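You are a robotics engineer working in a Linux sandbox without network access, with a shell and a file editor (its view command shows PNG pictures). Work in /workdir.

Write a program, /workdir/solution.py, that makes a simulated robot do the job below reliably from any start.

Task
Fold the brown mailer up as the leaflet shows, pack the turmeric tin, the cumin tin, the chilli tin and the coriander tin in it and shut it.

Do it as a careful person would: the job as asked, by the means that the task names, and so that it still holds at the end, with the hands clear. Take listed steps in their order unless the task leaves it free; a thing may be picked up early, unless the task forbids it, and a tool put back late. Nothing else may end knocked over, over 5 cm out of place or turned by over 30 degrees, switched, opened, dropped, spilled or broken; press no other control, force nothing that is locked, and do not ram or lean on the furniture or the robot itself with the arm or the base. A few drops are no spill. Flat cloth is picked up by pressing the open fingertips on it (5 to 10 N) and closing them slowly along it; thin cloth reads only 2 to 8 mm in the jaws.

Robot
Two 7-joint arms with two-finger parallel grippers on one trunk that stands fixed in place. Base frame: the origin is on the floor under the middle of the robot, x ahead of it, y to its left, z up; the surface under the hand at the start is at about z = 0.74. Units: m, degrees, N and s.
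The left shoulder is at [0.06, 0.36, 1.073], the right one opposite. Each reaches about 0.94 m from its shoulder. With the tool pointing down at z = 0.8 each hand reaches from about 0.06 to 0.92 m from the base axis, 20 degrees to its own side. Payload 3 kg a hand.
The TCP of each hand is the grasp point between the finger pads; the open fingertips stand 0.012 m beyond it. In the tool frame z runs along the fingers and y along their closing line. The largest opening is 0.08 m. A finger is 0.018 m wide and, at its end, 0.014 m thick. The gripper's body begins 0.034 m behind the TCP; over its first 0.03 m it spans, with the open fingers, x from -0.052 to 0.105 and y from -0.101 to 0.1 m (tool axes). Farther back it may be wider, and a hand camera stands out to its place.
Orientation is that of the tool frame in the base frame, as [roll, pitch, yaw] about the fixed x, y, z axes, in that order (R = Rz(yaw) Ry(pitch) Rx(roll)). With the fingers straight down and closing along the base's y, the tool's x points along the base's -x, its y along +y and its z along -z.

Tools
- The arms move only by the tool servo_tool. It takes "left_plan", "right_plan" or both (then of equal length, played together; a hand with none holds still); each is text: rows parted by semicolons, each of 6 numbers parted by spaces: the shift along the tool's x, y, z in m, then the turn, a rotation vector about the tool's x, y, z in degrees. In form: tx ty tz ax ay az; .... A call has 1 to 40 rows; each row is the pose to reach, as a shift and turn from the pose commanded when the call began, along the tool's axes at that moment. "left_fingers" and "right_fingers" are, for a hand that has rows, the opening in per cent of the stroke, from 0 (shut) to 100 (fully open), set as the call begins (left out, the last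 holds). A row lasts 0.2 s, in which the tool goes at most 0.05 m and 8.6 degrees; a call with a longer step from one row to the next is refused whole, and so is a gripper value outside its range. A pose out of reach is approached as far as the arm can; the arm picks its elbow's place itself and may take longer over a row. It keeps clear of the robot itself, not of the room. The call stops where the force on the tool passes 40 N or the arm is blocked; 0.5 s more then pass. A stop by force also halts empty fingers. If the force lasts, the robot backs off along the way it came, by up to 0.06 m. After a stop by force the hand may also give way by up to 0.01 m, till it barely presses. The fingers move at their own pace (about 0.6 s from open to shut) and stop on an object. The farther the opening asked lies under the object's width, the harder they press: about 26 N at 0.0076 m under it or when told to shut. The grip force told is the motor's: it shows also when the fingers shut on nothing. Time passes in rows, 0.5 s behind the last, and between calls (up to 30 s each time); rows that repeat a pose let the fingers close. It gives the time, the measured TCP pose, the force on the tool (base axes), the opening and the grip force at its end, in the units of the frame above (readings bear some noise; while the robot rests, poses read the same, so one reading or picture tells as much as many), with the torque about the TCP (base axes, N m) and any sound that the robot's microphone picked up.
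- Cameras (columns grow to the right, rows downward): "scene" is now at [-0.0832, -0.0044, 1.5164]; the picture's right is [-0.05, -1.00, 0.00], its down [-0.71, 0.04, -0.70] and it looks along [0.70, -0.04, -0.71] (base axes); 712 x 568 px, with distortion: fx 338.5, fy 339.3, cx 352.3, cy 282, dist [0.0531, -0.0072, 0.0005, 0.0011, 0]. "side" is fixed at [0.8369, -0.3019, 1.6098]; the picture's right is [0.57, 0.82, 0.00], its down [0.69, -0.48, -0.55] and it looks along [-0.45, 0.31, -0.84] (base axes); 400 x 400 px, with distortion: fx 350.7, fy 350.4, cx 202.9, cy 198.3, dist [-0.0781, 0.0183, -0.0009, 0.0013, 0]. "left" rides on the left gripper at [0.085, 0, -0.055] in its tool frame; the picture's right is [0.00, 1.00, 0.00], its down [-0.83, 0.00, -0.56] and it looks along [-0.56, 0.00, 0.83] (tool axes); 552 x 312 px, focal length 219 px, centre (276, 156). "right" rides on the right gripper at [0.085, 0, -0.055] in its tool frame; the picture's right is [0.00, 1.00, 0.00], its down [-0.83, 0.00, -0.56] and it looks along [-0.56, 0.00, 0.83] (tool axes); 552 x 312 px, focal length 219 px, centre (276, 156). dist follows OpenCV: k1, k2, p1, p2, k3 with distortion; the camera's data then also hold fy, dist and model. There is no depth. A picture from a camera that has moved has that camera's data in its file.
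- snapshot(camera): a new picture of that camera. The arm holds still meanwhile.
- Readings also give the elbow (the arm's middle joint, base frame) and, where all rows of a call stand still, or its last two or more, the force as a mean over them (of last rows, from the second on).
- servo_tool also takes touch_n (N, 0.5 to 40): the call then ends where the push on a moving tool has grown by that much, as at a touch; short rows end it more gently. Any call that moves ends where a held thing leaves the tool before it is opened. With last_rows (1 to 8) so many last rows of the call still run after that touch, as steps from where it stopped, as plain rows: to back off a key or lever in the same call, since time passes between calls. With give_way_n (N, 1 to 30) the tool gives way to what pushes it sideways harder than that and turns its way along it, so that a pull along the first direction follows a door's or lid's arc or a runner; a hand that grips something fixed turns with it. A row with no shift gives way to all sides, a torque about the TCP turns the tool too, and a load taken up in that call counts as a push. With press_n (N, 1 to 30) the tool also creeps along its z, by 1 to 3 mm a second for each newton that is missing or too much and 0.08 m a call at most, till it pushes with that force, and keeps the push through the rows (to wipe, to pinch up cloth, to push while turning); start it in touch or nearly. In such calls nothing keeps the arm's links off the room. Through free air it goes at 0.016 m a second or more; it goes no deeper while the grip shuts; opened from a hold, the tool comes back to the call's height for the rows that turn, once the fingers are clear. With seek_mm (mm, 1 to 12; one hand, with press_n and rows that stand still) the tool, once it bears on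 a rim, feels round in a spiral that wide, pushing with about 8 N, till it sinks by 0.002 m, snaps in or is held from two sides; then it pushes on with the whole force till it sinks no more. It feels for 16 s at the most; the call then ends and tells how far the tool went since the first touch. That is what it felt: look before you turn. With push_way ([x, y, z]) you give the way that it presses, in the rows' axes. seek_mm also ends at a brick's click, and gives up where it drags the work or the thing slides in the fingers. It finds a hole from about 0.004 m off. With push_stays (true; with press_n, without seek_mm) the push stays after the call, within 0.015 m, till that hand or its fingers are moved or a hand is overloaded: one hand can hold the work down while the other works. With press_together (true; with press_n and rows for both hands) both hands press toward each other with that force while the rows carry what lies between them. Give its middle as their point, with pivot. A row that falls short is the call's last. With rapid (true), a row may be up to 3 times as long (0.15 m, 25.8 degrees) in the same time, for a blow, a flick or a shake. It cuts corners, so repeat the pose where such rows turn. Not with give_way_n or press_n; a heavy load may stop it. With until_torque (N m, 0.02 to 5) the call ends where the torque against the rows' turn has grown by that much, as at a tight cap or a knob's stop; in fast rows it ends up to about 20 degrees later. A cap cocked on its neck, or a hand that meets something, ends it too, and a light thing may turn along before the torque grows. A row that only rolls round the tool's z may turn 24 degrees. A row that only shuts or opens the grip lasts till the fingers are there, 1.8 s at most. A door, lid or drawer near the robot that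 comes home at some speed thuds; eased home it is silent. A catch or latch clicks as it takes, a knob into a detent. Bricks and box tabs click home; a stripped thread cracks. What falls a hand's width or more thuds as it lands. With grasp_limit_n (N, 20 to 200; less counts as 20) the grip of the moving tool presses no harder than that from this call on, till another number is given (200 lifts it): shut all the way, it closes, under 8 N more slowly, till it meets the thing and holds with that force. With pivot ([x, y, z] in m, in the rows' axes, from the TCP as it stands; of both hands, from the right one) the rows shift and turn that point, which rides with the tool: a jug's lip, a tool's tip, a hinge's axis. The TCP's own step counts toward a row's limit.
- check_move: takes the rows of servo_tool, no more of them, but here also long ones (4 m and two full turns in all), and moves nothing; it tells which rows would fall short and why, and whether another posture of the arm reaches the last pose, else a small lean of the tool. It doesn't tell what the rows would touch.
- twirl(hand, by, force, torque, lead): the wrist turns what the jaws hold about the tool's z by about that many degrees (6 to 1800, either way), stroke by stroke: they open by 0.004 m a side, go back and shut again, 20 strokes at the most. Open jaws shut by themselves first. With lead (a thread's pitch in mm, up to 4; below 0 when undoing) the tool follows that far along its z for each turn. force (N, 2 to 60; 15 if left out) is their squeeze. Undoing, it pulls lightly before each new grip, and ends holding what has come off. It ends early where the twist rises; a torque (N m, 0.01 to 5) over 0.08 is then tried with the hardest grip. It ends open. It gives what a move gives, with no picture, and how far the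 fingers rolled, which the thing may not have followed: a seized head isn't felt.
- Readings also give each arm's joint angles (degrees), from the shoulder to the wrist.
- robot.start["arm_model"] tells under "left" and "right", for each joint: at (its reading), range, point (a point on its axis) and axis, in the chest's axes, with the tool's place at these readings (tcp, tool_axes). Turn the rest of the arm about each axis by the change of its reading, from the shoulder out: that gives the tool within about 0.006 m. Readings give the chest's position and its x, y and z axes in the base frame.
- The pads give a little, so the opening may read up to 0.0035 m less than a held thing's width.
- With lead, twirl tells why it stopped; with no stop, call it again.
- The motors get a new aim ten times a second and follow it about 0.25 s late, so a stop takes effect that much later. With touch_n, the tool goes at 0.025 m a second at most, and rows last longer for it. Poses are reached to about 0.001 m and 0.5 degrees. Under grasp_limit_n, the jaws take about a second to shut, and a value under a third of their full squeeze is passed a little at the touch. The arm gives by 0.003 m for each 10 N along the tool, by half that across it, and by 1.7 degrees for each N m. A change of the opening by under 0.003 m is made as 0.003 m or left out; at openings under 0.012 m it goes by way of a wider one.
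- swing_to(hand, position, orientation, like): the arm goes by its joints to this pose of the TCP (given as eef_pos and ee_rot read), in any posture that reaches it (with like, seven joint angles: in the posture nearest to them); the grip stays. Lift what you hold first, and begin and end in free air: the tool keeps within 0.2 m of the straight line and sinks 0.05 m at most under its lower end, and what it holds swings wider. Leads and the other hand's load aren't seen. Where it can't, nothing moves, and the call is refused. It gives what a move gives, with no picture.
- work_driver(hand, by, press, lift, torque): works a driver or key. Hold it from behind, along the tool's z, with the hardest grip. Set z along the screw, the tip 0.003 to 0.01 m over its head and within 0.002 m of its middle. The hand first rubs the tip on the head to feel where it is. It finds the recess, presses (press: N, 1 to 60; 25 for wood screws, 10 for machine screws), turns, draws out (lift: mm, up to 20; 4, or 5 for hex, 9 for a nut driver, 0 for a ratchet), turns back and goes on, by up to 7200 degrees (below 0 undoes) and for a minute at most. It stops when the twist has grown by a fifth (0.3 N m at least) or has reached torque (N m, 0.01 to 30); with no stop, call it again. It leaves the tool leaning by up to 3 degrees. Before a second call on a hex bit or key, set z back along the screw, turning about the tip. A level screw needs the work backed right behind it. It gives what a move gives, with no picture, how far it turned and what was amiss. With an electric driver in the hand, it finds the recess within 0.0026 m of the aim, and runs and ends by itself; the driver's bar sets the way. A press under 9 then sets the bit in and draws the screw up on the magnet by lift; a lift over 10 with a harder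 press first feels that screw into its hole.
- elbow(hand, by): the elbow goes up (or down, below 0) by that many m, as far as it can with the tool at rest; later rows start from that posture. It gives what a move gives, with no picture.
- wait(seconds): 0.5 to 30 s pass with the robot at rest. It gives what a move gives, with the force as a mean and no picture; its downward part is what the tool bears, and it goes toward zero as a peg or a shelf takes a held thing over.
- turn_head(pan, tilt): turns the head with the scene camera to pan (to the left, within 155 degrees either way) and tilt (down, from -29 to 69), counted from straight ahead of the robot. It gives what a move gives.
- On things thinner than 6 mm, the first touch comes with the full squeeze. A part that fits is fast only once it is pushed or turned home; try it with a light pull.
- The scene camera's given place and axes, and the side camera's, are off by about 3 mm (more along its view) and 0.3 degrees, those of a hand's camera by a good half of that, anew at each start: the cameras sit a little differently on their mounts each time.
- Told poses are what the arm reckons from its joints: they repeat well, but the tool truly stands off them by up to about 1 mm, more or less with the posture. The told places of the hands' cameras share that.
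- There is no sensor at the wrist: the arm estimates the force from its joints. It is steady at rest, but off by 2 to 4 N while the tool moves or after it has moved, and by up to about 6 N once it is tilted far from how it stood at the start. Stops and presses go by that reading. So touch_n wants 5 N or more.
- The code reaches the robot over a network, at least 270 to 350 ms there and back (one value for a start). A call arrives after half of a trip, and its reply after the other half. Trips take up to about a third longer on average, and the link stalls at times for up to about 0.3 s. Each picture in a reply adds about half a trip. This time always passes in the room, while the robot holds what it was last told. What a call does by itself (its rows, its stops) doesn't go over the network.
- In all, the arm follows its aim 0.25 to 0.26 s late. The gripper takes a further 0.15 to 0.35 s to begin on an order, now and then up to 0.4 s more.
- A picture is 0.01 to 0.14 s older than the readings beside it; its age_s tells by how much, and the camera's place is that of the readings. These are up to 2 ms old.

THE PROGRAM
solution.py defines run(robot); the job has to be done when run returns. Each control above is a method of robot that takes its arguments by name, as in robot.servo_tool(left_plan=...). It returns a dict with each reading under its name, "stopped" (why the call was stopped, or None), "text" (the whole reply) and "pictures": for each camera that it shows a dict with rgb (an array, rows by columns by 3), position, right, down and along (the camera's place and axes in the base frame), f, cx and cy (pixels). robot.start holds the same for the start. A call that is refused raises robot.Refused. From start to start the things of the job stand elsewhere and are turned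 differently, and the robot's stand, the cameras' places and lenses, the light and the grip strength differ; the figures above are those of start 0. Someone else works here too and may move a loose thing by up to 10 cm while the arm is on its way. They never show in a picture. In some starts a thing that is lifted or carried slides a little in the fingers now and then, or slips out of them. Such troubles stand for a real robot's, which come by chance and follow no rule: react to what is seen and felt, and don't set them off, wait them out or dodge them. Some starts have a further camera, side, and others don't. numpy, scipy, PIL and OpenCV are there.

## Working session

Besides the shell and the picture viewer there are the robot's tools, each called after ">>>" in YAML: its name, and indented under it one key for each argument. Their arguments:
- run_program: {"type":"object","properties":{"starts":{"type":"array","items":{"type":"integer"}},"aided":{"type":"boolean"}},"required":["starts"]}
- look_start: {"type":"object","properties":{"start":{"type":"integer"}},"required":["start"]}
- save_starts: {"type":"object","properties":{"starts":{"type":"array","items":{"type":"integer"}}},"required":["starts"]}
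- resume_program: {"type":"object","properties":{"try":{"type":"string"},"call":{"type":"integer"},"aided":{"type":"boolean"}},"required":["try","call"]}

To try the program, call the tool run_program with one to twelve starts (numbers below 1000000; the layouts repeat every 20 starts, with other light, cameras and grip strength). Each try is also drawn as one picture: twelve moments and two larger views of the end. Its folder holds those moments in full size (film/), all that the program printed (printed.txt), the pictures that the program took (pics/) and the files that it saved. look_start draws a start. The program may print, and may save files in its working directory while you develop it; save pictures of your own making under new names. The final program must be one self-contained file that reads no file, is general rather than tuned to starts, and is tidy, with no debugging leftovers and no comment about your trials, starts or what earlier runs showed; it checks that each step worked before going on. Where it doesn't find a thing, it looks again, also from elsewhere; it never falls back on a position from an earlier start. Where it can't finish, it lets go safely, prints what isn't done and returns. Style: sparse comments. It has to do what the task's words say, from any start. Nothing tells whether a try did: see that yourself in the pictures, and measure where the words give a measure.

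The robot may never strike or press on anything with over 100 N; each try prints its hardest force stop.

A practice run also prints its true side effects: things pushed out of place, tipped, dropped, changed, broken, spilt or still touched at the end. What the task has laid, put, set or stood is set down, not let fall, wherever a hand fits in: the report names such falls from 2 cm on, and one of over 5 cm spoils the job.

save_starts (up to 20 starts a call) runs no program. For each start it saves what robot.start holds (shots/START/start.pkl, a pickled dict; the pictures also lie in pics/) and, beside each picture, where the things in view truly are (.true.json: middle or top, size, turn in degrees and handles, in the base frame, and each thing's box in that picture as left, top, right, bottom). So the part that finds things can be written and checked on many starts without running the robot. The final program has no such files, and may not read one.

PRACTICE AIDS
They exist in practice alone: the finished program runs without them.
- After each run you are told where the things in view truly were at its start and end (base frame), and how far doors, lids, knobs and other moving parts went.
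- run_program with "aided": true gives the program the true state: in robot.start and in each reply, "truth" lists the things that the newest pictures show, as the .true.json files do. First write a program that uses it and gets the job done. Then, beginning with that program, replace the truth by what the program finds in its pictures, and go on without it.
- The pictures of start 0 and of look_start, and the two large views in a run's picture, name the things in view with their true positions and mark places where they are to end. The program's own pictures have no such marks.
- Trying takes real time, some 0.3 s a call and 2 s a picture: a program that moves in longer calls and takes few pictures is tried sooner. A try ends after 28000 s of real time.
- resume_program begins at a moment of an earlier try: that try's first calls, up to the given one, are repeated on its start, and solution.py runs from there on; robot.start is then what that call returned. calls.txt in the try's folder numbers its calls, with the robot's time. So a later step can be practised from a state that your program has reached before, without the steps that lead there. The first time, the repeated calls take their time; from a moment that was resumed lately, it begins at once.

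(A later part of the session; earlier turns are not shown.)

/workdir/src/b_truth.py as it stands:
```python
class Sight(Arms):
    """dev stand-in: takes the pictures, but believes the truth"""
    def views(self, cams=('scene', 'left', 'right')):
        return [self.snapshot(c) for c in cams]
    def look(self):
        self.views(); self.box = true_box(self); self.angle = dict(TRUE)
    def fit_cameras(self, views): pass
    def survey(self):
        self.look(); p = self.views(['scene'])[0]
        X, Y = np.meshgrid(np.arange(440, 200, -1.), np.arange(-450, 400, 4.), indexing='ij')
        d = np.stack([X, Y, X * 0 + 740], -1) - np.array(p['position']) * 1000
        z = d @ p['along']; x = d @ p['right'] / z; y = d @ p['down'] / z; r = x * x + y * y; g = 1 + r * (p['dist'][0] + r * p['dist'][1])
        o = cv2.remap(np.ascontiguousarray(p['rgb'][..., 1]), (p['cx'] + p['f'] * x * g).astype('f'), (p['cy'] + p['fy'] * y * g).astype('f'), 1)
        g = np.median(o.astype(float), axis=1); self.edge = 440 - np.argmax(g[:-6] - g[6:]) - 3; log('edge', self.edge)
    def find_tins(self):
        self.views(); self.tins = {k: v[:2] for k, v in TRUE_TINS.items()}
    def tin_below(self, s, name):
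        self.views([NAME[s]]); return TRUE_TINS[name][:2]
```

```bash
cd /workdir && cat src/b_model.py
```

```text
# The blank, laid flat: each panel's parent, a point and the axis of its crease, and its outline.

def mirrored(half):
    return half + [(u, -v) for u, v in half[::-1]]


PANELS = {
    'base': (None, None, None, mirrored([(-54.2, 93.2), (54.2, 93.2)])),
    'front wall': ('base', (-54.2, 0), (0, 1),
                   mirrored([(-98.5, 4), (-108.5, 11), (-108.5, 89.9), (-54.2, 89.9)])),
    'back wall': ('base', (54.2, 0), (0, -1), mirrored([(54.2, 89.9), (109, 89.9)])),
    'lid': ('back wall', (109, 0), (0, -1), mirrored([(109, 82.2), (213.5, 82.2)])),
    'tuck flap': ('lid', (213.5, 0), (0, -1),
                  mirrored([(213.5, 77.3), (243, 77.3), (253, 73.5), (260, 65), (262.5, 55)])),
}
EAR = [(57, 89.9), (57, 139.4), (92, 139.4), (106, 114.5), (107, 89.9)]
TABS = [(51.7, 155.1), (49, 208.4), (37, 208.4), (36, 211.2), (20, 211.2), (19, 208.4)]
WING = [(113, 82.2), (113, 90), (122, 103), (138, 117), (157, 127.5), (191, 127.5), (206.5, 82.2)]
for side in NAME:
    for part, parent, outline in (
            ('front ear', 'front wall', [(-u, v) for u, v in EAR]),
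            ('back ear', 'back wall', EAR),
            ('outer wall', 'base', [(55, 93.2), (55, 148.4), (-55, 148.4), (-55, 93.2)]),
            ('wall top', NAME[side] + ' outer wall', [(52, 148.4), (52, 155.1), (-52, 155.1), (-52, 148.4)]),
            ('inner wall', NAME[side] + ' wall top', TABS + [(-u, v) for u, v in TABS[::-1]]),
            ('lid wing', 'lid', WING)):
        PANELS[f'{NAME[side]} {part}'] = (parent, (0, side * outline[0][1]), (side, 0),
                                          [(u, side * v) for u, v in outline])
SLOTS = [[(a * 17, b * 84), (a * 39.5, b * 84), (a * 39.5, b * 88.6), (a * 17, b * 88.6)]
         for a in (1, -1) for b in (1, -1)]


def edge_pieces():
    """Short pieces of every panel's rim, on both faces: panel, crease, ends and a point inside."""
    names, pieces = list(PANELS), []
    shapes = [np.float32(panel[3]) for panel in PANELS.values()]
    for i, shape in [*enumerate(shapes), *((0, np.float32(slot)) for slot in SLOTS)]:
        for a, b in zip(shape, np.roll(shape, 1, 0)):
            if norm(b - a) < 6:
                continue
            ends = np.linspace(a, b, max(1, round(norm(b - a) / 12)) + 1)
            for p, q in zip(ends, ends[1:]):
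                middle, across = (p + q) / 2, np.array([a[1] - b[1], b[0] - a[0]]) / norm(b - a)
                across *= cv2.pointPolygonTest(shapes[i], (middle + across).tolist(), False)
                beyond = [j for j, other in enumerate(shapes) if j != i
                          and cv2.pointPolygonTest(other, (middle - across / 2).tolist(), False) > 0]
                crease = names[max(i, beyond[0])] if beyond else None
                pieces += [(i, crease, [[*x, z, 1] for x in (p, q, middle + 5 * across)]) for z in (0, 2 * HALF)]
    owners, creases, points = zip(*pieces)
    return np.array(owners), creases, np.array(points)


OWNER, CREASE, PIECES = edge_pieces()
PLACE = {'x': 10, 'y': 10, 'yaw': 5}
HAND_CAMERA = rigid([85, 0, -55], rot('y', -34) @ rot('z', 90))
HULLS = [ConvexHull(panel[3]).equations for panel in PANELS.values()]


def panel_frames(state):
    frames = {'base': on_table(state['x'], state['y'], state['yaw'])}
    for name, (parent, point, axis, _) in PANELS.items():
        if parent:
            turn, point = cv2.Rodrigues(np.radians(state[name]) * np.r_[axis, 0.0])[0], np.r_[point, HALF]
            frames[name] = frames[parent] @ rigid(point - turn @ point, turn)
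    return np.array(list(frames.values()))


def piece_points(state):
    return np.einsum('nij,nkj->nki', panel_frames(state)[OWNER, :3], PIECES)


def hidden(state, points, eye):
    """Which of the points a panel hides from the eye."""
    result = np.zeros(len(points), bool)
    for frame, hull in zip(panel_frames(state), HULLS):
        local, local_eye = ((p - frame[:3, 3]) @ frame[:3, :3] - [0, 0, HALF] for p in (points, eye))
        share = local[:, 2] / (local[:, 2] - local_eye[2] + 1e-9)
        hit = local[:, :2] + share[:, None] * (local_eye[:2] - local[:, :2])
        result |= (share > 0) & (share < 1) & ((hit @ hull[:, :2].T + hull[:, 2]).max(1) < -0.05)
    return result


def table_grid(xs, ys, height=0):
    x, y = np.meshgrid(xs, ys, indexing='ij')
    return np.stack([x, y, np.full(x.shape, TABLE + height)], -1)


class View:
    """A picture, with its colours scaled so that wood grain and noise count little."""

    def __init__(self, camera, picture, width=None):
        self.camera, self.lens = camera, picture
        self.told = rigid(np.array(picture['position']) * 1000,
                          np.array([picture[k] for k in ('right', 'down', 'along')]).T)
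        log = np.log(cv2.GaussianBlur(picture['rgb'].astype('f'), (0, 0), 0.7) + 6)
        self.clear = np.ones(log.shape[:2], 'f')
        if width is not None:
            self.mask_fingers(width)
        # Colour as redness, yellowness and brightness, counted from that of the table.
        colour = log @ np.float32([[1, 0, 0], [-1, 1, 1], [0, -1, 0]])
        table = self.project({}, table_grid(range(400, 660, 10), range(-420, 421, 10)))
        table = self.read(colour, table)[self.read(self.clear, table) > 0.9]
        table = table if len(table) > 100 else colour.reshape(-1, 3)
        warmth = table[:, :2].sum(1)
        self.colour = colour - np.median(table[warmth >= np.median(warmth)], axis=0)
        self.pale = np.clip((-0.12 - self.colour[..., :2].sum(2)) / 0.18, 0, 1)
        self.brown = self.clear * (self.pale < 0.6) * (abs(self.colour[..., 0] - 0.1) < 0.3)
        steps = np.concatenate([np.gradient(log, axis=k)[self.brown > 0][::7] for k in (0, 1)])
        calm = steps = np.r_[steps, 0.01 * np.eye(3)]
        for _ in range(4):
            whiten = np.linalg.cholesky(inv(calm.T @ calm / len(calm) + 1e-7 * np.eye(3)))
            calm = steps[norm(steps @ whiten, axis=1) < 3.2]
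        self.plain = (log @ whiten).astype('f')

    def mask_fingers(self, width):
        tool = self.told @ inv(HAND_CAMERA)
        for s in NAME:
            for slices in (((14, 17), (-5, 17)), ((-5, 17), (-45, 36))):
                corners = [[x, s * (width / 2 + y), z, 1] for z, thick in slices
                           for x in (-11, 11) for y in (-2, thick)]
                pixels = self.project({}, np.array(corners) @ tool[:3].T).astype(np.int32)
                cv2.fillConvexPoly(self.clear, cv2.convexHull(pixels), 0)

    def pose(self, state):
        """The camera's frame, with the error of its mount taken out."""
        mount = np.array([state.get((self.camera, i), 0.0) for i in range(6)])
        return self.told @ rigid(mount[:3], cv2.Rodrigues(np.radians(mount[3:]))[0])

    def project(self, state, points):
        pose, lens = self.pose(state), self.lens
        x, y, z = np.moveaxis((points - pose[:3, 3]) @ pose[:3, :3], -1, 0)
        x, y = (np.where(z > 1, np.clip(c / np.maximum(z, 1), -1.8, 1.8), 1.8) for c in (x, y))
        k1, k2, p1, p2, k3 = lens.get('dist', np.zeros(5))
        r = x * x + y * y
        gain = 1 + r * (k1 + r * (k2 + r * k3))
        x, y = x * gain + 2 * p1 * x * y + p2 * (r + 2 * x * x), y * gain + p1 * (r + 2 * y * y) + 2 * p2 * x * y
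        return np.stack([lens['cx'] + lens['f'] * x, lens['cy'] + lens.get('fy', lens['f']) * y], -1)

    @staticmethod
    def read(image, pixels, border=cv2.BORDER_CONSTANT):
        flat = pixels.reshape(len(pixels), -1, 2).astype('f')
        values = cv2.remap(image, flat, None, cv2.INTER_LINEAR, borderMode=border)
        return values.reshape(pixels.shape[:-1] + image.shape[2:])


class Edges:
    """The pieces that a view should show, and how much edge it shows at offsets across each."""

    def __init__(self, view, state, reach, among=True):
        self.view, self.offsets = view, np.arange(-reach, reach + 0.1, 0.5)
        index = np.flatnonzero(np.array([crease is None or state[crease] > 35 for crease in CREASE]) & among)
        points = piece_points(state)[index]
        pixels = view.project(state, points)
        along, middle = pixels[:, 1] - pixels[:, 0], pixels[:, :2].mean(1)
        length = norm(along, axis=1) + 1e-9
        shown = ((middle > 3) & (middle < np.array(view.clear.shape[::-1]) - 4)).all(1) & (length > 1.5)
        shown &= ~hidden(state, points[:, :2].mean(1), view.pose(state)[:3, 3])
        self.index, self.middle = index[shown], middle[shown]
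        self.normal = (along[:, ::-1] * [1, -1] / length[:, None])[shown]
        self.weight = np.minimum(length[shown] / 8, 1)
        self.match = self.card = np.zeros((len(self.index), len(self.offsets)))
        if not len(self.index):
            return
        across = np.arange(-reach - 0.5, reach + 0.6, 0.5)[:, None] * self.normal[:, None]
        spots = self.middle[:, None] + np.linspace(-0.4, 0.4, 5)[:, None] * along[shown, None]
        colours = view.read(view.plain, spots[:, :, None] + across[:, None], cv2.BORDER_REPLICATE).mean(1)
        strength = ((colours[:, 2:] - colours[:, :-2]) ** 2).sum(2)
        # Where the panel's own side of the edge isn't brown, the robot is in the way.
        self.card = (view.read(view.brown, pixels[shown, 2, None] + across[:, 1:-1])
                     * view.read(view.clear, self.middle[:, None] + across[:, 1:-1])) > 0.9
        self.match = np.where(self.card, strength / (strength + 9), 0.25)

    def slopes(self, state, nudges):
        """Pixels across each piece for each unit of the nudged parameters."""
        shifts = [((self.view.project(other, points[self.index]) - self.middle) * self.normal).sum(1)
                  for other, points in nudges]
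        return (np.array(shifts[1:]) - shifts[0]).T / 0.1

    def score(self, shifts=0, blur=1):
        match = maximum_filter1d(self.match, 2 * blur + 1, axis=1) - 0.3 - 0.04 * blur
        column = np.rint(2 * (shifts - self.offsets[0])).astype(int).clip(0, len(self.offsets) - 1)
        return match[np.arange(len(match)), column] @ self.weight


def nudged(state, keys):
    states = [state] + [{**state, k: state[k] + 0.1} for k in keys]
    return [(other, piece_points(other)[:, :2].mean(1)) for other in states]


def support(views, state):
    """How well the edges seen bear the state out: about 0.1 by chance and 0.5 where it is right."""
    edges = [Edges(view, state, 1) for view in views]
    return sum(e.score() for e in edges) / (30 + sum(e.card[:, 2] @ e.weight for e in edges))


def slide(views, state, span, turn):
    """The best place for the mailer on a grid around its present one, and the score there."""
    steps = np.linspace(-1, 1, 13)
    changes = np.stack(np.meshgrid(span * steps, span * steps, turn * steps), -1).reshape(-1, 3)
    total, nudges = 0, nudged(state, PLACE)
    for view in views:
        scale = view.lens['f'] / max(150, norm(view.told[:3, 3] - [state['x'], state['y'], TABLE]))
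        edges = Edges(view, state, round(2.2 * span * scale))
        total = total + edges.score(changes @ edges.slopes(state, nudges).T, round(span * scale / 5))
    best = changes[np.argmax(total - 0.01 * norm(changes, axis=1))]
    return total.max(), {**state, **{k: state[k] + d for k, d in zip(PLACE, best)}}


def scan(views, state, name):
    """The state with the best angle for one crease."""
    family = [name]
    for child, panel in PANELS.items():
        family += [child] * (panel[0] in family)
    among = np.isin(OWNER, [list(PANELS).index(k) for k in family])

    def score(angle):
        total = sum(Edges(view, {**state, name: angle}, 1.5, among).score(0, 3) for view in views)
        return total - min(abs(angle - state[name]), 30) / 10

    step = 1.5 if name in ('back wall', 'lid') else 3.5
    return {**state, name: max([state[name], *np.arange(-15, 125, step)], key=score)}


def refine(views, state, spread, widths=(2.5, 1.8, 1.2, 0.9, 0.9)):
    """Draws the model's edges onto those seen. spread: the free parameters and how far each may be off."""
    start, state = state, dict(state)
    for width in widths:
        matrix = np.diag([1 / x ** 2 for x in spread.values()])
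        vector = matrix @ [start[k] - state[k] for k in spread]
        nudges = nudged(state, spread)
        for view in views:
            edges = Edges(view, state, round(3 * width))
            slopes = edges.slopes(state, nudges)
            bell = np.exp(-0.5 * (edges.offsets / width) ** 2)
            pull = edges.card * edges.match ** 3 * bell / bell.sum()
            weight = edges.weight / (pull.sum(1) + 0.05)
            matrix += slopes.T @ (slopes * (weight * pull.sum(1))[:, None])
            vector += slopes.T @ (weight * (pull @ edges.offsets))
        for k, step in zip(spread, np.linalg.solve(matrix, vector)):
            state[k] += 1.6 * step
    return state


def fit(views, state, loose=(), unknown=()):
    """Fits the mailer near its expected place. Loose creases may be a little off, unknown ones a lot."""
    state = slide(views, state, 18, 6)[1]
    for _ in range(2 if unknown else 1):
        state = refine(views, state, PLACE, (2.5, 1.8, 1.2))
        for name in unknown:
            state = scan(views, state, name)
        state = refine(views, state, {**PLACE, **dict.fromkeys(loose, 1.5)})
    return state


def search(views, state, span, turn):
    """Looks for the mailer far and wide, in the first view, and checks the best places in all."""
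    shifts, turns = np.arange(-span, span + 1, 40), np.arange(-turn, turn + 1, 15)
    found = [slide(views[:1], {**state, 'x': state['x'] + x, 'y': state['y'] + y, 'yaw': state['yaw'] + a}, 24, 9)
             for x in shifts for y in shifts for a in turns]
    found = [slide(views[:1], place, 12, 4) for _, place in sorted(found, key=lambda f: -f[0])[:30]]
    found = [fit(views, place) for _, place in sorted(found, key=lambda f: -f[0])[:6]]
    return max(found, key=lambda place: support(views, place))


def find_labels(views, state, xs, ys):
    """Places of the tins' pale round labels, the likeliest first."""
    grid = table_grid(xs, ys, 27)
    dx, dy = np.mgrid[-24:25:2, -24:25:2]
    radius, octant = np.hypot(dx, dy), np.arctan2(dy, dx) // (np.pi / 4) % 8
    kernels = [radius <= 13] + [(abs(radius - 20.5) < 2) & (octant == k) for k in range(8)]
    total = 0
    for view in views:
        pixels = view.project(state, grid)
        pale, seen = view.read(view.pale * view.clear, pixels), view.read(view.clear, pixels)
        label = pale * np.clip(view.read(view.colour, pixels)[..., 2] + 1.1, 0, 1)
        disc = cv2.filter2D(label, -1, kernels[0] / kernels[0].sum())
        ring = np.sort([cv2.filter2D(np.maximum(pale, 0.7 - seen), -1, k / k.sum()) for k in kernels[1:]], 0)
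        total = total + np.maximum(disc - ring[-3:].mean(0) - 0.25, 0)
    places = []
    while total.max() > 0.25:
        near = norm(grid - grid.reshape(-1, 3)[total.argmax()], axis=2)
        weight = total ** 2 * (near < 9)
        places.append(np.tensordot(weight, grid[..., :2]) / weight.sum())
        total[near < 33] = 0
    return places


def tint(views, state, place):
    """How yellow, plain, red and green a tin's rim and side are."""
    turn = np.arange(0, 360, 15)
    rim = np.concatenate([np.c_[place + r * np.c_[cos(turn), sin(turn)], 0 * turn + TABLE + z]
                          for r, z in ((18, 26), (20, 18))])
    colours = [view.read(view.colour, pixels)[view.read(view.clear - view.pale, pixels) > 0.9]
               for view in views for pixels in [view.project(state, rim)]]
    low, high = np.percentile(np.concatenate(colours + [np.zeros((1, 3))]), [15, 85], axis=0)
    return [high[1] - 0.2, 0.1, high[0] - 0.15, -1.5 * low[0] - 0.1]


def find_table(views, state):
    """The x of the table's front edge, the x of the leaflet's foot and the y of its two ends."""
    xs, ys = np.arange(195, 1000), np.arange(-500, 440, 4)
    pixels = [view.project(state, table_grid(xs, ys)) for view in views]
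    shade = np.median([view.read(view.colour, p)[..., 2] for view, p in zip(views, pixels)], axis=0)
    step = np.median(shade[6:290] - shade[:284], axis=1)
    edge = xs[step.argmax() + 3]
    pale = np.min([view.read(view.pale, p) for view, p in zip(views, pixels)], axis=0)
    row = np.argmax((pale.mean(1) > 0.2) & (xs > edge + 300))
    band = np.convolve(pale[row + 4:row + 20].max(0), np.ones(105), 'same')
    middle = ys[band > band.max() - 3].mean()
    return edge, xs[row], (middle - 215, middle + 215)
```

```bash
cd /workdir && cat src/b_sight.py; cat dev/b.py; cat src/z_dev.py
```

```text
class Sight(Arms):
    """Keeps track of the mailer, the tins and the table."""

    def __init__(self, robot):
        super().__init__(robot)
        self.state = {**dict.fromkeys(PANELS, 0.0), 'x': 460, 'y': 0, 'yaw': 0}
        self.loose, self.usual = [], 0.4
        self.tins = {}

    def view(self, s=None):
        if s is None:
            return View('scene', self.snapshot('scene'))
        return View(NAME[s], self.snapshot(NAME[s]), self.width(s))

    def views(self):
        return [self.view(), self.view(L), self.view(R)]

    def accept(self, state):
        self.state, self.box = state, on_table(state['x'], state['y'], state['yaw'])

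    def survey(self, vantages):
        """Finds the flat blank. Seen with the hands turned three ways, it also shows how the cameras sit."""
        seen = []
        for vantage in 3 * vantages:
            self.move({s: self.at(s, *vantage[:3], yaw=vantage[3], frame=WORLD) for s in NAME}, grip={L: 0, R: 0})
            views = self.views()
            state = fit(views, self.state)
            if not seen or support(views, state) < 0.7 * self.usual:
                state = search(views, self.state, 200, 60)
            if np.hypot(state['x'] - self.state['x'], state['y'] - self.state['y']) > 10:
                seen = []
            self.state, self.usual = state, support(views, state)
            seen += views * bool(self.usual > 0.15)
            if len(seen) == 3 * len(vantages):
                break
        else:
            raise Trouble('the mailer was not found')
        mounts = {(camera, i): (3 if i < 3 else 0.3) * share for i in range(6)
                  for camera, share in (('scene', 1), ('left', 0.55), ('right', 0.55))}
        state = {**state, **dict.fromkeys(mounts, 0.0)}
        self.accept(refine(seen, state, {**PLACE, **mounts}, (3, 3, 2.5, 2, 1.5, 1.2, 1, 0.9, 0.9, 0.9)))
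        self.usual = support(seen, self.state)
        self.edge, self.foot, self.leaflet = find_table(seen[::3], self.state)

    def look(self, expected=()):
        """Measures the mailer; expected gives the angles that the creases just worked should have."""
        views, expected = self.views(), dict(expected)
        self.loose = [k for k in PANELS if k in self.loose or k in expected]
        guess = {**self.state, **expected, 'x': self.box[0, 3], 'y': self.box[1, 3], 'yaw': heading(self.box)}
        found = [fit(views, guess, self.loose, expected)]
        if support(views, found[0]) < 0.77 * self.usual:
            found += [fit(views, place, self.loose, self.loose) for place in (guess, search(views, guess, 120, 30))]
        state = max(found, key=lambda place: support(views, place))
        if support(views, state) < 0.55 * self.usual:
            raise Trouble('the mailer is not where it should be')
        self.usual = (self.usual + support(views, state)) / 2
        self.accept(state)
        return views

    def moved(self):
        before = self.box
        self.look()
        change = inv(before) @ self.box
        return norm(change[:2, 3]) > 6 or abs(heading(change)) > 3

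    def spot_tins(self, views):
        labels = find_labels(views, self.state, np.arange(self.edge - 10, 930, 2), np.arange(-540, 500, 2))
        places = [p for p in labels if p[0] < self.foot - 10 or not self.leaflet[0] < p[1] < self.leaflet[1]][:4]
        tints = np.reshape([tint(views, self.state, place) for place in places], (-1, 4))
        self.tins = {TINS[k]: places[i] for k, i in zip(*linear_sum_assignment(-tints.T))}
        return len(self.tins) == len(TINS)

    def tin_below(self, s, place):
        xs, ys = (np.arange(c - 50, c + 50, 2) for c in place)
        return next((p for p in find_labels([self.view(s)], self.state, xs, ys) if norm(p - place) < 15), None)

    def obstacles(self, but):
        """Points on the leaflet, the mailer and all tins but one."""
        ys, zs = (g.ravel() for g in np.meshgrid(np.linspace(*self.leaflet, 30), np.arange(0, 280, 12)))
        points = [np.c_[self.foot + 0.4 * zs, ys, TABLE + zs], piece_points(self.state)[:, 0]]
        turn = np.arange(0, 360, 20)
        points += [np.c_[place + 20 * np.c_[cos(turn), sin(turn)], 0 * turn + TABLE + 26]
                   for name, place in self.tins.items() if name != but]
        points = np.concatenate(points)
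        return points[points[:, 2] > TABLE + 8]
#!/usr/bin/env python3
"""b.py truth|sight|final [fine=a,b] [RUN CALL  (body of the resumed main on stdin; j is the job)]"""
import sys,glob,base64,textwrap
a=sys.argv[1:]; mode=a.pop(0); rd=lambda f:open('/workdir/src/'+f).read()
src=rd('a_core.py')+rd('b_truth.py' if mode=='truth' else 'b_sight.py')+rd('c_steps.py')
if mode!='final':
    src+=rd('z_dev.py')
    if a and a[0].startswith('fine='): src+=f"DEV['fine']=set({a.pop(0)[5:].split(',')})\n"
    if a:
        d=glob.glob(f'/workdir/runs/{a[0]}*')[0]; blob=base64.b64encode(open(f'{d}/state{a[1]}.pkl','rb').read())
        src+=f"def run(robot):\n    j=resume(robot,{blob},{a[1]})\n    try:\n"+textwrap.indent(sys.stdin.read(),' '*8)+"    except Trouble as t: log('TROUBLE',t)\n    finish(j)\n"
compile(src,'s','exec'); open('/workdir/solution.py','w').write(src)


# ---- dev layer ----
import json, sys, functools
LOG = open('log.txt', 'w'); REC = open('rec.jsonl', 'w')
def log(*a): print(*a, file=LOG, flush=True)
np.set_printoptions(precision=1, suppress=True, linewidth=200)
SHORT = {'front wall': 'front', 'back wall': 'back', 'lid': 'lid', 'tuck flap': 'tuck'}
for _s in 'left', 'right':
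    SHORT.update({f'{_s} {k}': _s[0] + v for k, v in {'front ear': 'fe', 'back ear': 'be', 'outer wall': 'ow', 'wall top': 'wt', 'inner wall': 'iw', 'lid wing': 'lw'}.items()})
TRUE = {k: 0. for k in SHORT.values()}; TRUE_TINS = {}; THINGS = {}; FRESH = {}; SHOWN = dict(TRUE); DEV = dict(n=0, pic=0, f=0, depth=0, fine=set(), box=None)
PIV = {'': (0, 0), 'left outer wall': (0, 93.24), 'right outer wall': (0, -93.24), 'front wall': (-54.2, 0), 'back wall': (54.2, 0)}
def note(o):
    now = {t['name'].replace('brown mailer', '').strip(): t for t in o.get('truth', [])}
    THINGS.update(now)
    for k, t in now.items():
        FRESH[k] = DEV['n']
        if k in SHORT: TRUE[SHORT[k]] = t['now']
        if k.endswith(' tin'):
            p = np.array(t['centre']) * 1000; TRUE_TINS[k[:-4]] = p
def true_box(job):
    if '' not in THINGS: return job.box
    t = THINGS['']; ks = [k for k in PIV if FRESH.get(k, -9) >= FRESH[''] - 3]
    a = np.array([PIV[k] for k in ks]) @ [1, 1j]; c = np.array([THINGS[k].get('pivot', t['centre'])[:2] for k in ks]) @ [1000, 1000j]
    w = t['yaw'] + 90
    if len(ks) > 2: w = np.clip(np.degrees(np.angle(((c - c.mean()) * (a - a.mean()).conj()).sum())), w - .5, w + .5)
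    p = c.mean() - np.exp(1j * np.radians(w)) * a.mean()
    return on_table(p.real, p.imag, w)
def xyw(F): return np.r_[F[:2, 3], heading(F)]
def changes():
    out = ' '.join(f'{k}={v:.0f}' + ('?' if FRESH.get([a for a in SHORT if SHORT[a] == k][0], 0) < DEV['n'] - 3 else '') for k, v in TRUE.items() if abs(v - SHOWN[k]) > 2.5)
    SHOWN.update({k: v for k, v in TRUE.items() if abs(v - SHOWN[k]) > 2.5}); return out
def where():
    f = sys._getframe(2); out = []
    while f:
        if f.f_code.co_name in STEPS or f.f_code.co_name in ('rock',): out.append(f'{f.f_code.co_name}+{f.f_lineno - f.f_code.co_firstlineno}')
        f = f.f_back
    return out
_call = Arms.call
def call(self, tool, **a):
    DEV['n'] += 1; o = _call(self, tool, **a); note(o); w = where()
    F = {s: np.array(self.reply[NAME[s] + '_force']) for s in NAME}; DEV['f'] = max(DEV['f'], *map(norm, F.values()))
    if tool == 'snapshot':
        DEV['pic'] += 1
        print(json.dumps(dict(pic=DEV['pic'], n=DEV['n'], cam=a['camera'], where=w, box=xyw(true_box(self)).tolist(), tilt=THINGS.get('', {}).get('tilt'), prior=xyw(self.box).tolist(), angle=TRUE, tins={k: v.tolist() for k, v in TRUE_TINS.items()},
            reply={k: v for k, v in self.reply.items() if k.startswith(('left', 'right'))}), default=lambda x: np.array(x).tolist()), file=REC, flush=True)
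    bad = o.get('stopped') or 'out of reach' in o['text']
    if tool != 'snapshot' and (bad or o.get('heard') or (w and any(x.split('+')[0] in DEV['fine'] for x in w))):
        hs = [s for s in NAME if NAME[s] + '_plan' in a]; tab = ''
        if any('lock_side' in x for x in w) and hs and THINGS:
            q = np.cumsum([TRUE[NAME[hs[0]][0] + k] for k in ('ow', 'wt', 'iw')])
            tab = 'tab %.1f %.1f tip %.1f' % (93.24 + np.dot([55.15, 6.7, 56.1], cos(q)), 1.3 + np.dot([55.15, 6.7, 56.1], sin(q)), self.tip_height(hs[0]))
        log(f'   [{DEV["n"]}]', w[0] if w else '', *[f'{NAME[s][0]} F{np.round(F[s]).astype(int)} w{self.width(s):.1f}' for s in hs], tab, changes(), (o['stopped'] or '')[:110], 'SHORT' if 'out of reach' in o['text'] else '', o.get('heard') or '')
    return o
Arms.call = call
STEPS = 'grab park_tins pack calibrate drag_to_edge raise_front take_front carry let_go bend_back raise_back fold_front_ear fold_back_ear roll_side prop_lid leave_lid lock_side take_tuck fold_wing leave_wing crease_tuck pin_box shut_lid'.split()
QUIET = 'let_go leave_lid grab carry calibrate'.split()
def state(job):
    return {k: v for k, v in vars(job).items() if k not in ('robot', 'reply')}
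def traced(name, fn):
    @functools.wraps(fn)
    def inner(self, *a, **k):
        import pickle
        n0 = DEV['n']; pickle.dump((state(self), TRUE, TRUE_TINS), open(f'state{n0}.pkl', 'wb')); DEV['f'] = 0
        try: return fn(self, *a, **k)
        finally:
            e = xyw(inv(self.box) @ true_box(self)); c = changes(); off = abs(e).max() > 1.4 and FRESH.get('', 0) >= DEV['n'] - 3
            if name not in QUIET or c or off:
                log(f'{n0}', name, *[NAME[x][0] if isinstance(x, int) and not isinstance(x, bool) and x in NAME else x for x in a[:1]], f't{self.reply["time"]:.0f}', f'F{DEV["f"]:.0f}' if DEV['f'] > 20 else '', f'off{e}' if off else '', c)
    return inner
for _n in STEPS:
    if hasattr(Job, _n): setattr(Job, _n, traced(_n, getattr(Job, _n)))
def resume(robot, blob, n):
    import pickle, base64
    st, tr, tt = pickle.loads(base64.b64decode(blob)); job = Job(robot); vars(job).update(st); TRUE.update(tr); SHOWN.update(tr); TRUE_TINS.update(tt); DEV['n'] = n; note(robot.start)
    return job
_print = print
def finish(job):
    try: job.views()
    except Exception: pass
    log('END', xyw(true_box(job)), ' '.join(f'{k}={v:.0f}' for k, v in TRUE.items()), {k[:3]: np.round((inv(true_box(job)) @ [*p, 1])[:3]).astype(int).tolist() for k, p in TRUE_TINS.items()})
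_work = Job.work
def work(self):
    note(self.reply)
    try: _work(self)
    except Trouble as t: log('TROUBLE', t); raise
    finally: finish(self)
Job.work = work
```

```bash
cd /workdir && sed -n 1,350p src/c_steps.py
```

```text
HINGE = np.array([54.3, 56.2])
LID = 104.5
SLOTS_FOR_TINS = ((25, 30), (-20, 30), (25, -30), (-20, -30))
HAND = np.array([[(-20, -101, -100), (20, 101, -34)], [(-52, -15, -78), (-20, 15, -42)],
                 [(20, -19, -95), (112, 19, -46)], [(-44, -44, -230), (44, 44, -100)]])


def ray(angle):
    """In (u, z): the way of a panel that has turned this far from upright toward the front."""
    return np.array([-sin(angle), cos(angle)])


def face(angle):
    """In (u, z): the normal of that panel's outer face."""
    return np.array([cos(angle), sin(angle)])


def clearance(pose, width, points):
    """The least gap between the hand and the points."""
    fingers = [[(-9, y - 7, -34), (9, y + 7, TIP)] for y in (-width / 2 - 7, width / 2 + 7)]
    low, high = np.r_[HAND, fingers].transpose(1, 0, 2)
    local = ((points - pose[:3, 3]) @ pose[:3, :3])[:, None]
    beyond = np.maximum(low - local, local - high)
    return (norm(np.maximum(beyond, 0), axis=2) + np.minimum(beyond.max(2), 0)).min()


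class Job(Sight):
    """The steps of the job. s is the hand at work and -s the other one."""

    def __init__(self, robot):
        super().__init__(robot)
        self.grasp, self.locked, self.left_posture = None, [], ELBOW_OUT

    def aside(self, s, yaw=45, height=130):
        self.go(s, self.over(s, self.at(s, 520, 270, height, yaw=yaw, frame=WORLD), height), 200)

    def rest(self, s):
        goal = self.at(s, 520, 280, 150, yaw=45, frame=WORLD)
        if not np.allclose(goal, self.aim[s], atol=0.01):
            self.go(s, [self.over(s, goal, 110)[0], goal], 220, turn=42)
        self.settle(s, self.left_posture if s == L else ELBOW_UP)

    def rest_both(self):
        for s in NAME:
            self.rest(s)

    def press(self, s, u, v, cross, grip, **lean):
        """Holds a flat panel down."""
        self.go(s, self.over(s, self.at(s, u, v, 8, **lean), cross), 200, grip)
        self.go(s, self.at(s, u, v, 4, **lean), 10)
        self.go(s, self.at(s, u, v, -4, **lean), 3)

    # Tins

    def tin_pose(self, s, place, z, lean, yaw=0):
        return self.at(s, 0, 0, z, back=lean, frame=on_table(*place, -s * yaw))

    def in_box(self, place):
        return (inv(self.box) @ [*place, TABLE, 1])[:2]

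    def boxed(self, place):
        return self.state['left outer wall'] > 60 and (abs(self.in_box(place)) < [45, 78]).all()

    def parked(self, place):
        return 275 < abs(place[1]) < 410 and self.foot - 105 < place[0] < self.foot - 30

    def find_tins(self):
        views = self.look()
        for x, y, yaw in ((420, 330, 10), (420, 200, 80), (330, 230, 130)):
            if self.spot_tins(views):
                break
            self.move({s: self.at(s, x, y, 240, yaw=yaw, frame=WORLD) for s in NAME})
            views += self.views()
        else:
            self.spot_tins(views)
        if len(views) > 3:
            self.rest_both()

    def plan_grab(self, s, name, leans):
        """The lean, the yaw and the way in that leave the hand the most room."""
        place, points = self.tins[name], self.obstacles(name)
        shoulder = np.array([60, s * 360, 1073])
        easy = np.interp(norm(place - shoulder[:2]), [300, 550], [8, -10])
        plans = []
        for lean, yaw, height, width in product(leans, range(-45, 121, 15), (55, 100, 240), (62, 48)):
            way = [self.tin_pose(s, p, z, lean, yaw) for p, z in (((520, s * 280), height), (place, height), (place, 50))]
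            grip = self.tin_pose(s, place, 15.4, lean, yaw)
            passed = [rigid(a[:3, 3] + t * (b - a)[:3, 3], a[:3, :3])
                      for a, b in zip(way, way[1:]) for t in (0.4, 0.6, 0.8, 0.9, 1)]
            room = min(clearance(pose, width, points) for pose in passed + [grip])
            stretch = max(norm((pose @ [0, 0, -210, 1])[:3] - shoulder) for pose in (way[1], grip)) - 792
            cost = abs(yaw - 20) / 40 + abs(lean - easy) / 6 + height / 50 - width / 5 + max(stretch, 0) * 2
            plans.append((min(room, 15) - cost, lean, yaw, width, way))
        return max(plans, key=lambda plan: plan[0])[1:]

    def grab(self, name, leans):
        """Takes a tin and brings it out to the hand's own side. Gives the hand and its lean, or None."""
        s = L if self.tins[name][1] > 0 else R
        lean, yaw, width, way = self.plan_grab(s, name, leans)
        self.go(s, self.over(s, way[0], 150)[1:] + way[1:], 150, width)
        place = self.tin_below(s, self.tins[name])
        if place is not None:
            self.go(s, self.tin_pose(s, place, 36, lean, yaw), 40)
            if self.go(s, self.tin_pose(s, place, 18 if self.boxed(place) else 15.4, lean, yaw), 18, soft=True):
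                self.jaws(s, 0)
                if not 22 < self.width(s) < 44:
                    self.jaws(s, width)
                elif self.go(s, way[::-1], 110, soft=True):
                    return s, lean
        self.drop_out(s, way[1])

    def drop_out(self, s, above):
        """Withdraws a hand whose tin has gone; if it still has the tin, it sets it down first."""
        if 22 < self.width(s) < 42:
            self.go(s, raised(self.aim[s], 14 - self.tip_height(s)), 12, soft=True, touch_n=8)
            self.jaws(s, 46)
        self.go(s, raised(self.aim[s], max(30, (above - self.aim[s])[2, 3])), 80)
        self.rest(s)

    def set_down(self, s, way, pose):
        """Carries a tin along the way and lowers it till it stands."""
        if not (self.go(s, way, 110, soft=True) and self.width(s) > 22):
            return False
        self.go(s, raised(pose, -0.5), 10, soft=True, touch_n=8)
        if (self.aim[s] - pose)[2, 3] > 14:
            return False
        self.jaws(s, 45, 3)
        return True

    def park(self, name):
        """Sets a tin in a far corner, clear of the blank and the hands."""
        held = self.grab(name, (8, 0, -10, -20))
        if not held:
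            return
        s, lean = held
        others = [p for k, p in self.tins.items() if k != name]
        spots = [np.array([self.foot - x, s * y]) for x in (60, 90) for y in range(290, 400, 10)]
        spot = max(spots, key=lambda q: min([norm(q - p) for p in others] + [78]))
        above = self.tin_pose(s, spot, 55, lean)
        way = [self.tin_pose(s, (self.foot - 160, s * 300), 55, lean), above, raised(above, -12)]
        if self.set_down(s, way, self.tin_pose(s, spot, 15.4, lean)):
            self.go(s, above, 80)
        self.drop_out(s, above)

    def park_tins(self):
        for _ in range(10):
            self.find_tins()
            todo = [k for k, p in self.tins.items() if not self.parked(p)]
            if not todo:
                return
            self.park(max(todo, key=lambda k: self.tins[k][0]))
        raise Trouble('the tins could not be moved aside')

    def pack(self, name, slot):
        held = self.grab(name, (-10,))
        if not held:
            return
        s, rear = held[0], slot[0] > 0

        def at(u, z):
            return self.at(s, u, s * slot[1], z, back=-10)

        # The upright lid keeps the hand from the rear row, so those tins are pushed there.
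        u = 5 if rear else slot[0]
        outside = self.at(s, -90, 210, 90, back=-10)
        placed = self.go(s, outside, 110, soft=True)
        if placed:
            self.look()
            placed = self.set_down(s, [at(-45, 90), at(-15, 85), at(min(u, -15), 52), at(u, 43)], at(u, 18))
        if placed and rear:
            self.go(s, [at(u, 36), at(-28, 36)], 40)
            self.jaws(s, 0)
            if self.go(s, at(-28, 19), 18, soft=True):
                self.go(s, at(-4, 19), 25, soft=True)
        if self.boxed(self.aim[s][:2, 3]):
            self.go(s, [raised(self.aim[s], 15), at(-15, 52), at(-25, 90), outside], 110)
        self.drop_out(s, outside)

    def pack_tins(self):
        for _ in range(14):
            self.find_tins()
            todo, free = dict(self.tins), list(SLOTS_FOR_TINS)
            for slot in SLOTS_FOR_TINS:
                there = [k for k, p in todo.items() if norm(self.in_box(p) - slot) < 14]
                if there and (25, slot[1]) not in set(free) - {slot}:
                    del todo[there[0]]
                    free.remove(slot)
            if not todo or all(map(self.boxed, self.tins.values())) and len(free) < 2:
                return
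            name = max(todo, key=lambda k: self.boxed(todo[k]))
            if self.parked(todo[name]) or self.boxed(todo[name]):
                self.pack(name, free[0])
            else:
                self.park(name)

    # Front wall

    def drag_to_edge(self):
        """Slides the blank till its front wall overhangs the table."""
        goal = on_table(self.edge + 88.5, 60, -3)
        for _ in range(10):
            start = self.box
            change = inv(start) @ goal
            x, y = (goal - start)[:2, 3]
            if abs(x) < 6 and abs(y) < 20 and abs(heading(change)) < 3:
                return
            travel = {s: (change @ [0, s * 122, 0, 1])[:2] - [0, s * 122] for s in NAME}
            # The card follows only three quarters of the fingers' way.
            share = min(1, 70 / max(map(norm, travel.values()))) / 0.74
            spots = {s: [0, s * 122] - 0.13 * share * travel[s] for s in NAME}

            def at(s, z, done=0):
                frame = start @ rigid(change[:3, 3] * done, rot('z', heading(change) * done))
                return self.at(s, spots[s][0], s * spots[s][1], z, yaw=80, frame=frame)

            self.move({s: self.over(s, at(s, 60), 70) for s in NAME}, 200, grip={L: 0, R: 0})
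            if self.moved():
                continue
            self.move({s: at(s, 9) for s in NAME}, 80)
            self.move({s: at(s, 4) for s in NAME}, 10)
            self.move({s: at(s, 0) for s in NAME}, 3)
            self.move({s: [at(s, 0, t) for t in np.linspace(0, share, 5)[1:]] for s in NAME}, 35)
            self.move({s: raised(self.aim[s], 70) for s in NAME})
            self.look()
        raise Trouble('the blank could not be slid to the edge')

    def raise_front(self):
        def ramp(u, z, lean=30):
            return self.at(R, u, 68, z, back=-lean, yaw=180, tip=(9, 0))

        def arc(a, r, du=0, dz=0):
            return ramp(-54 - r * cos(a) - HALF * sin(a) + du, HALF + r * sin(a) - HALF * cos(a) + dz)

        self.drag_to_edge()
        self.aside(L, 130, 70)
        self.aside(R, 150, 100)
        self.go(R, [self.at(R, -60, 68, 80, yaw=180), ramp(-115, 30)], 200, 0)
        self.go(R, ramp(-110, -10), 60)
        self.press(L, 25, 55, 60, 80, back=22, yaw=180, tip=(9, 0))
        self.go(R, ramp(-102, -10), 10)
        self.go(R, [arc(a, 54.5, 6.5 + min(a, 20) / 10, -10) for a in range(0, 51, 5)], 25)
        # Every crease is folded well past its place and held, since card springs back.
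        self.go(R, [arc(a, 42) for a in range(62, 141, 6)], 40)
        self.go(R, [arc(145, 42), arc(151, 42)], 10)
        self.wait(25)
        self.go(R, [arc(a, 42) for a in range(139, 40, -12)] + [ramp(-115, 40), ramp(-115, 75, 10)], 80)
        self.aside(L, 90, 90)
        self.go(R, self.at(R, -20, 108, 120, yaw=150), 200)
        self.aside(R, 90)
        self.rest_both()
        self.look({'front wall': 85})

    def held(self, tilt=0, wall=90, dz=0):
        """The pose of the hand on the front wall, with the base tipped up about its rear crease."""
        s, v, out = self.grasp
        crease = rigid([54 - 108 * cos(tilt), 0, HALF + 108 * sin(tilt) + dz], rot('y', wall + tilt - 90))
        return self.at(s, 0, v, 36.7, out=out, yaw=90, frame=self.held_frame @ crease)

    def take_front(self, s, v=60, out=12):
        self.grasp, self.held_frame = (s, v, out), self.box
        self.slack = self.state['front wall']
        goal = self.held(wall=self.slack + 1)
        near = self.shifted(s, u=-10, pose=goal)
        self.go(s, self.over(s, self.shifted(s, u=-35, z=40, pose=near), 90)[:2] + [raised(near, 40)], 150, 40)
        if self.moved():
            raise Trouble('the mailer has been moved')
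        self.go(s, near, 80)
        self.go(s, goal, 40, 22)
        self.jaws(s, 0)
        if not 1.5 < self.width(s) < 5:
            raise Trouble('the front wall is not in the jaws')
        self.go(s, self.held(dz=0.3), turn=20)
        self.state['front wall'] = 90

    def carry(self, x, y):
        self.box, self.held_frame = on_table(x, y), on_table(x, y) @ inv(self.box) @ self.held_frame
        self.go(self.grasp[0], self.held(dz=0.5), 60, turn=25)
        self.look()
        if self.width(self.grasp[0]) < 1.5 or norm(self.box[:2, 3] - [x, y]) > 12:
            raise Trouble('the front wall has slipped in the jaws')

    def let_go(self):
        s = self.grasp[0]
        self.go(s, self.held(wall=88, dz=0.3), turn=25)
        self.go(s, self.shifted(s, u=-8), 15, 36)
        self.go(s, [self.shifted(s, z=45), self.shifted(s, u=-35, z=50)])
        self.grasp, self.state['front wall'] = None, self.slack

    def hold_front(self, s):
        if self.grasp and self.grasp[0] == s:
            return
        if self.grasp:
            self.let_go()
        self.rest_both()
        self.look()
        self.take_front(s)
        self.carry(min(500, self.foot - 180), 0)

    # Back wall

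    def bend_back(self):
        """Tips the base up against the pinned back wall, so that the lid then stands off the table."""
        self.aside(L, 150, 90)
        self.press(L, 70, 62, 60, 0, back=15, out=10, yaw=180, tip=(9, 14))
        self.go(R, [self.held(a, max(84, 90 - a)) for a in range(5, 55, 5)], 50)
        self.wait(10)
        self.go(R, [self.held(a, 86) for a in range(49, 29, -5)], 50)
        self.go(L, [self.shifted(L, z=40), self.shifted(L, 20, 140, 100)], 120)
        self.go(R, [self.held(a, max(86, 90 - a)) for a in range(25, -1, -5)], 50)

    def push_back(self):
        def behind(a, du=0):
            lean = np.interp(a, [25, 55], [12, 0])
            if a < 90:
                u, z = 54 + 208.5 * cos(a) + HALF - 20.5 * sin(lean), 208.5 * sin(a) - 20.5 * cos(lean)
            else:
                u, z = 54 + 188 * cos(a) + HALF * sin(a), HALF + 188 * sin(a) - HALF * cos(a)
            return self.at(R, u + du, 30, z, back=lean, tip=(9, 0))

        start = behind(14, 7)
        self.go(R, [self.at(R, 100, 150, 190, yaw=45), self.at(R, 268, 30, 160)], 200)
        self.go(R, [self.shifted(R, 6, 0, 40, start), start], 100, 0)
        self.go(R, [behind(a, -1) for a in range(14, 50, 4)], 40)
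        self.go(R, [behind(a) for a in (*range(52, 93, 4), *range(100, 149, 4))], 80)
        self.wait(30)
        self.go(R, [behind(a) for a in range(140, 75, -8)], 120)
        self.go(R, [self.at(R, 125, 30, 190), self.at(R, 100, 250, 230, yaw=45)], 200)

    def raise_back(self):
        self.take_front(R, 65, 0)
        if self.state['back wall'] < 15:
            self.carry(min(500, self.foot - 275), -40)
            self.bend_back()
            self.look({'back wall': 22})
        x = np.clip(self.foot - 345, 342, 465)
        self.carry(x, np.interp(x, [342, 465], [-15, -70]))
        self.press(L, 0, 194, 70, 50, yaw=90)
        self.let_go()
        for _ in range(2):
            self.push_back()
            self.look({'back wall': 80, 'lid': 3})
            if self.state['back wall'] > 60:
                break
        self.go(L, self.shifted(L, z=90))

    # Ears

    def touching(self, s, point, normal, **lean):
```

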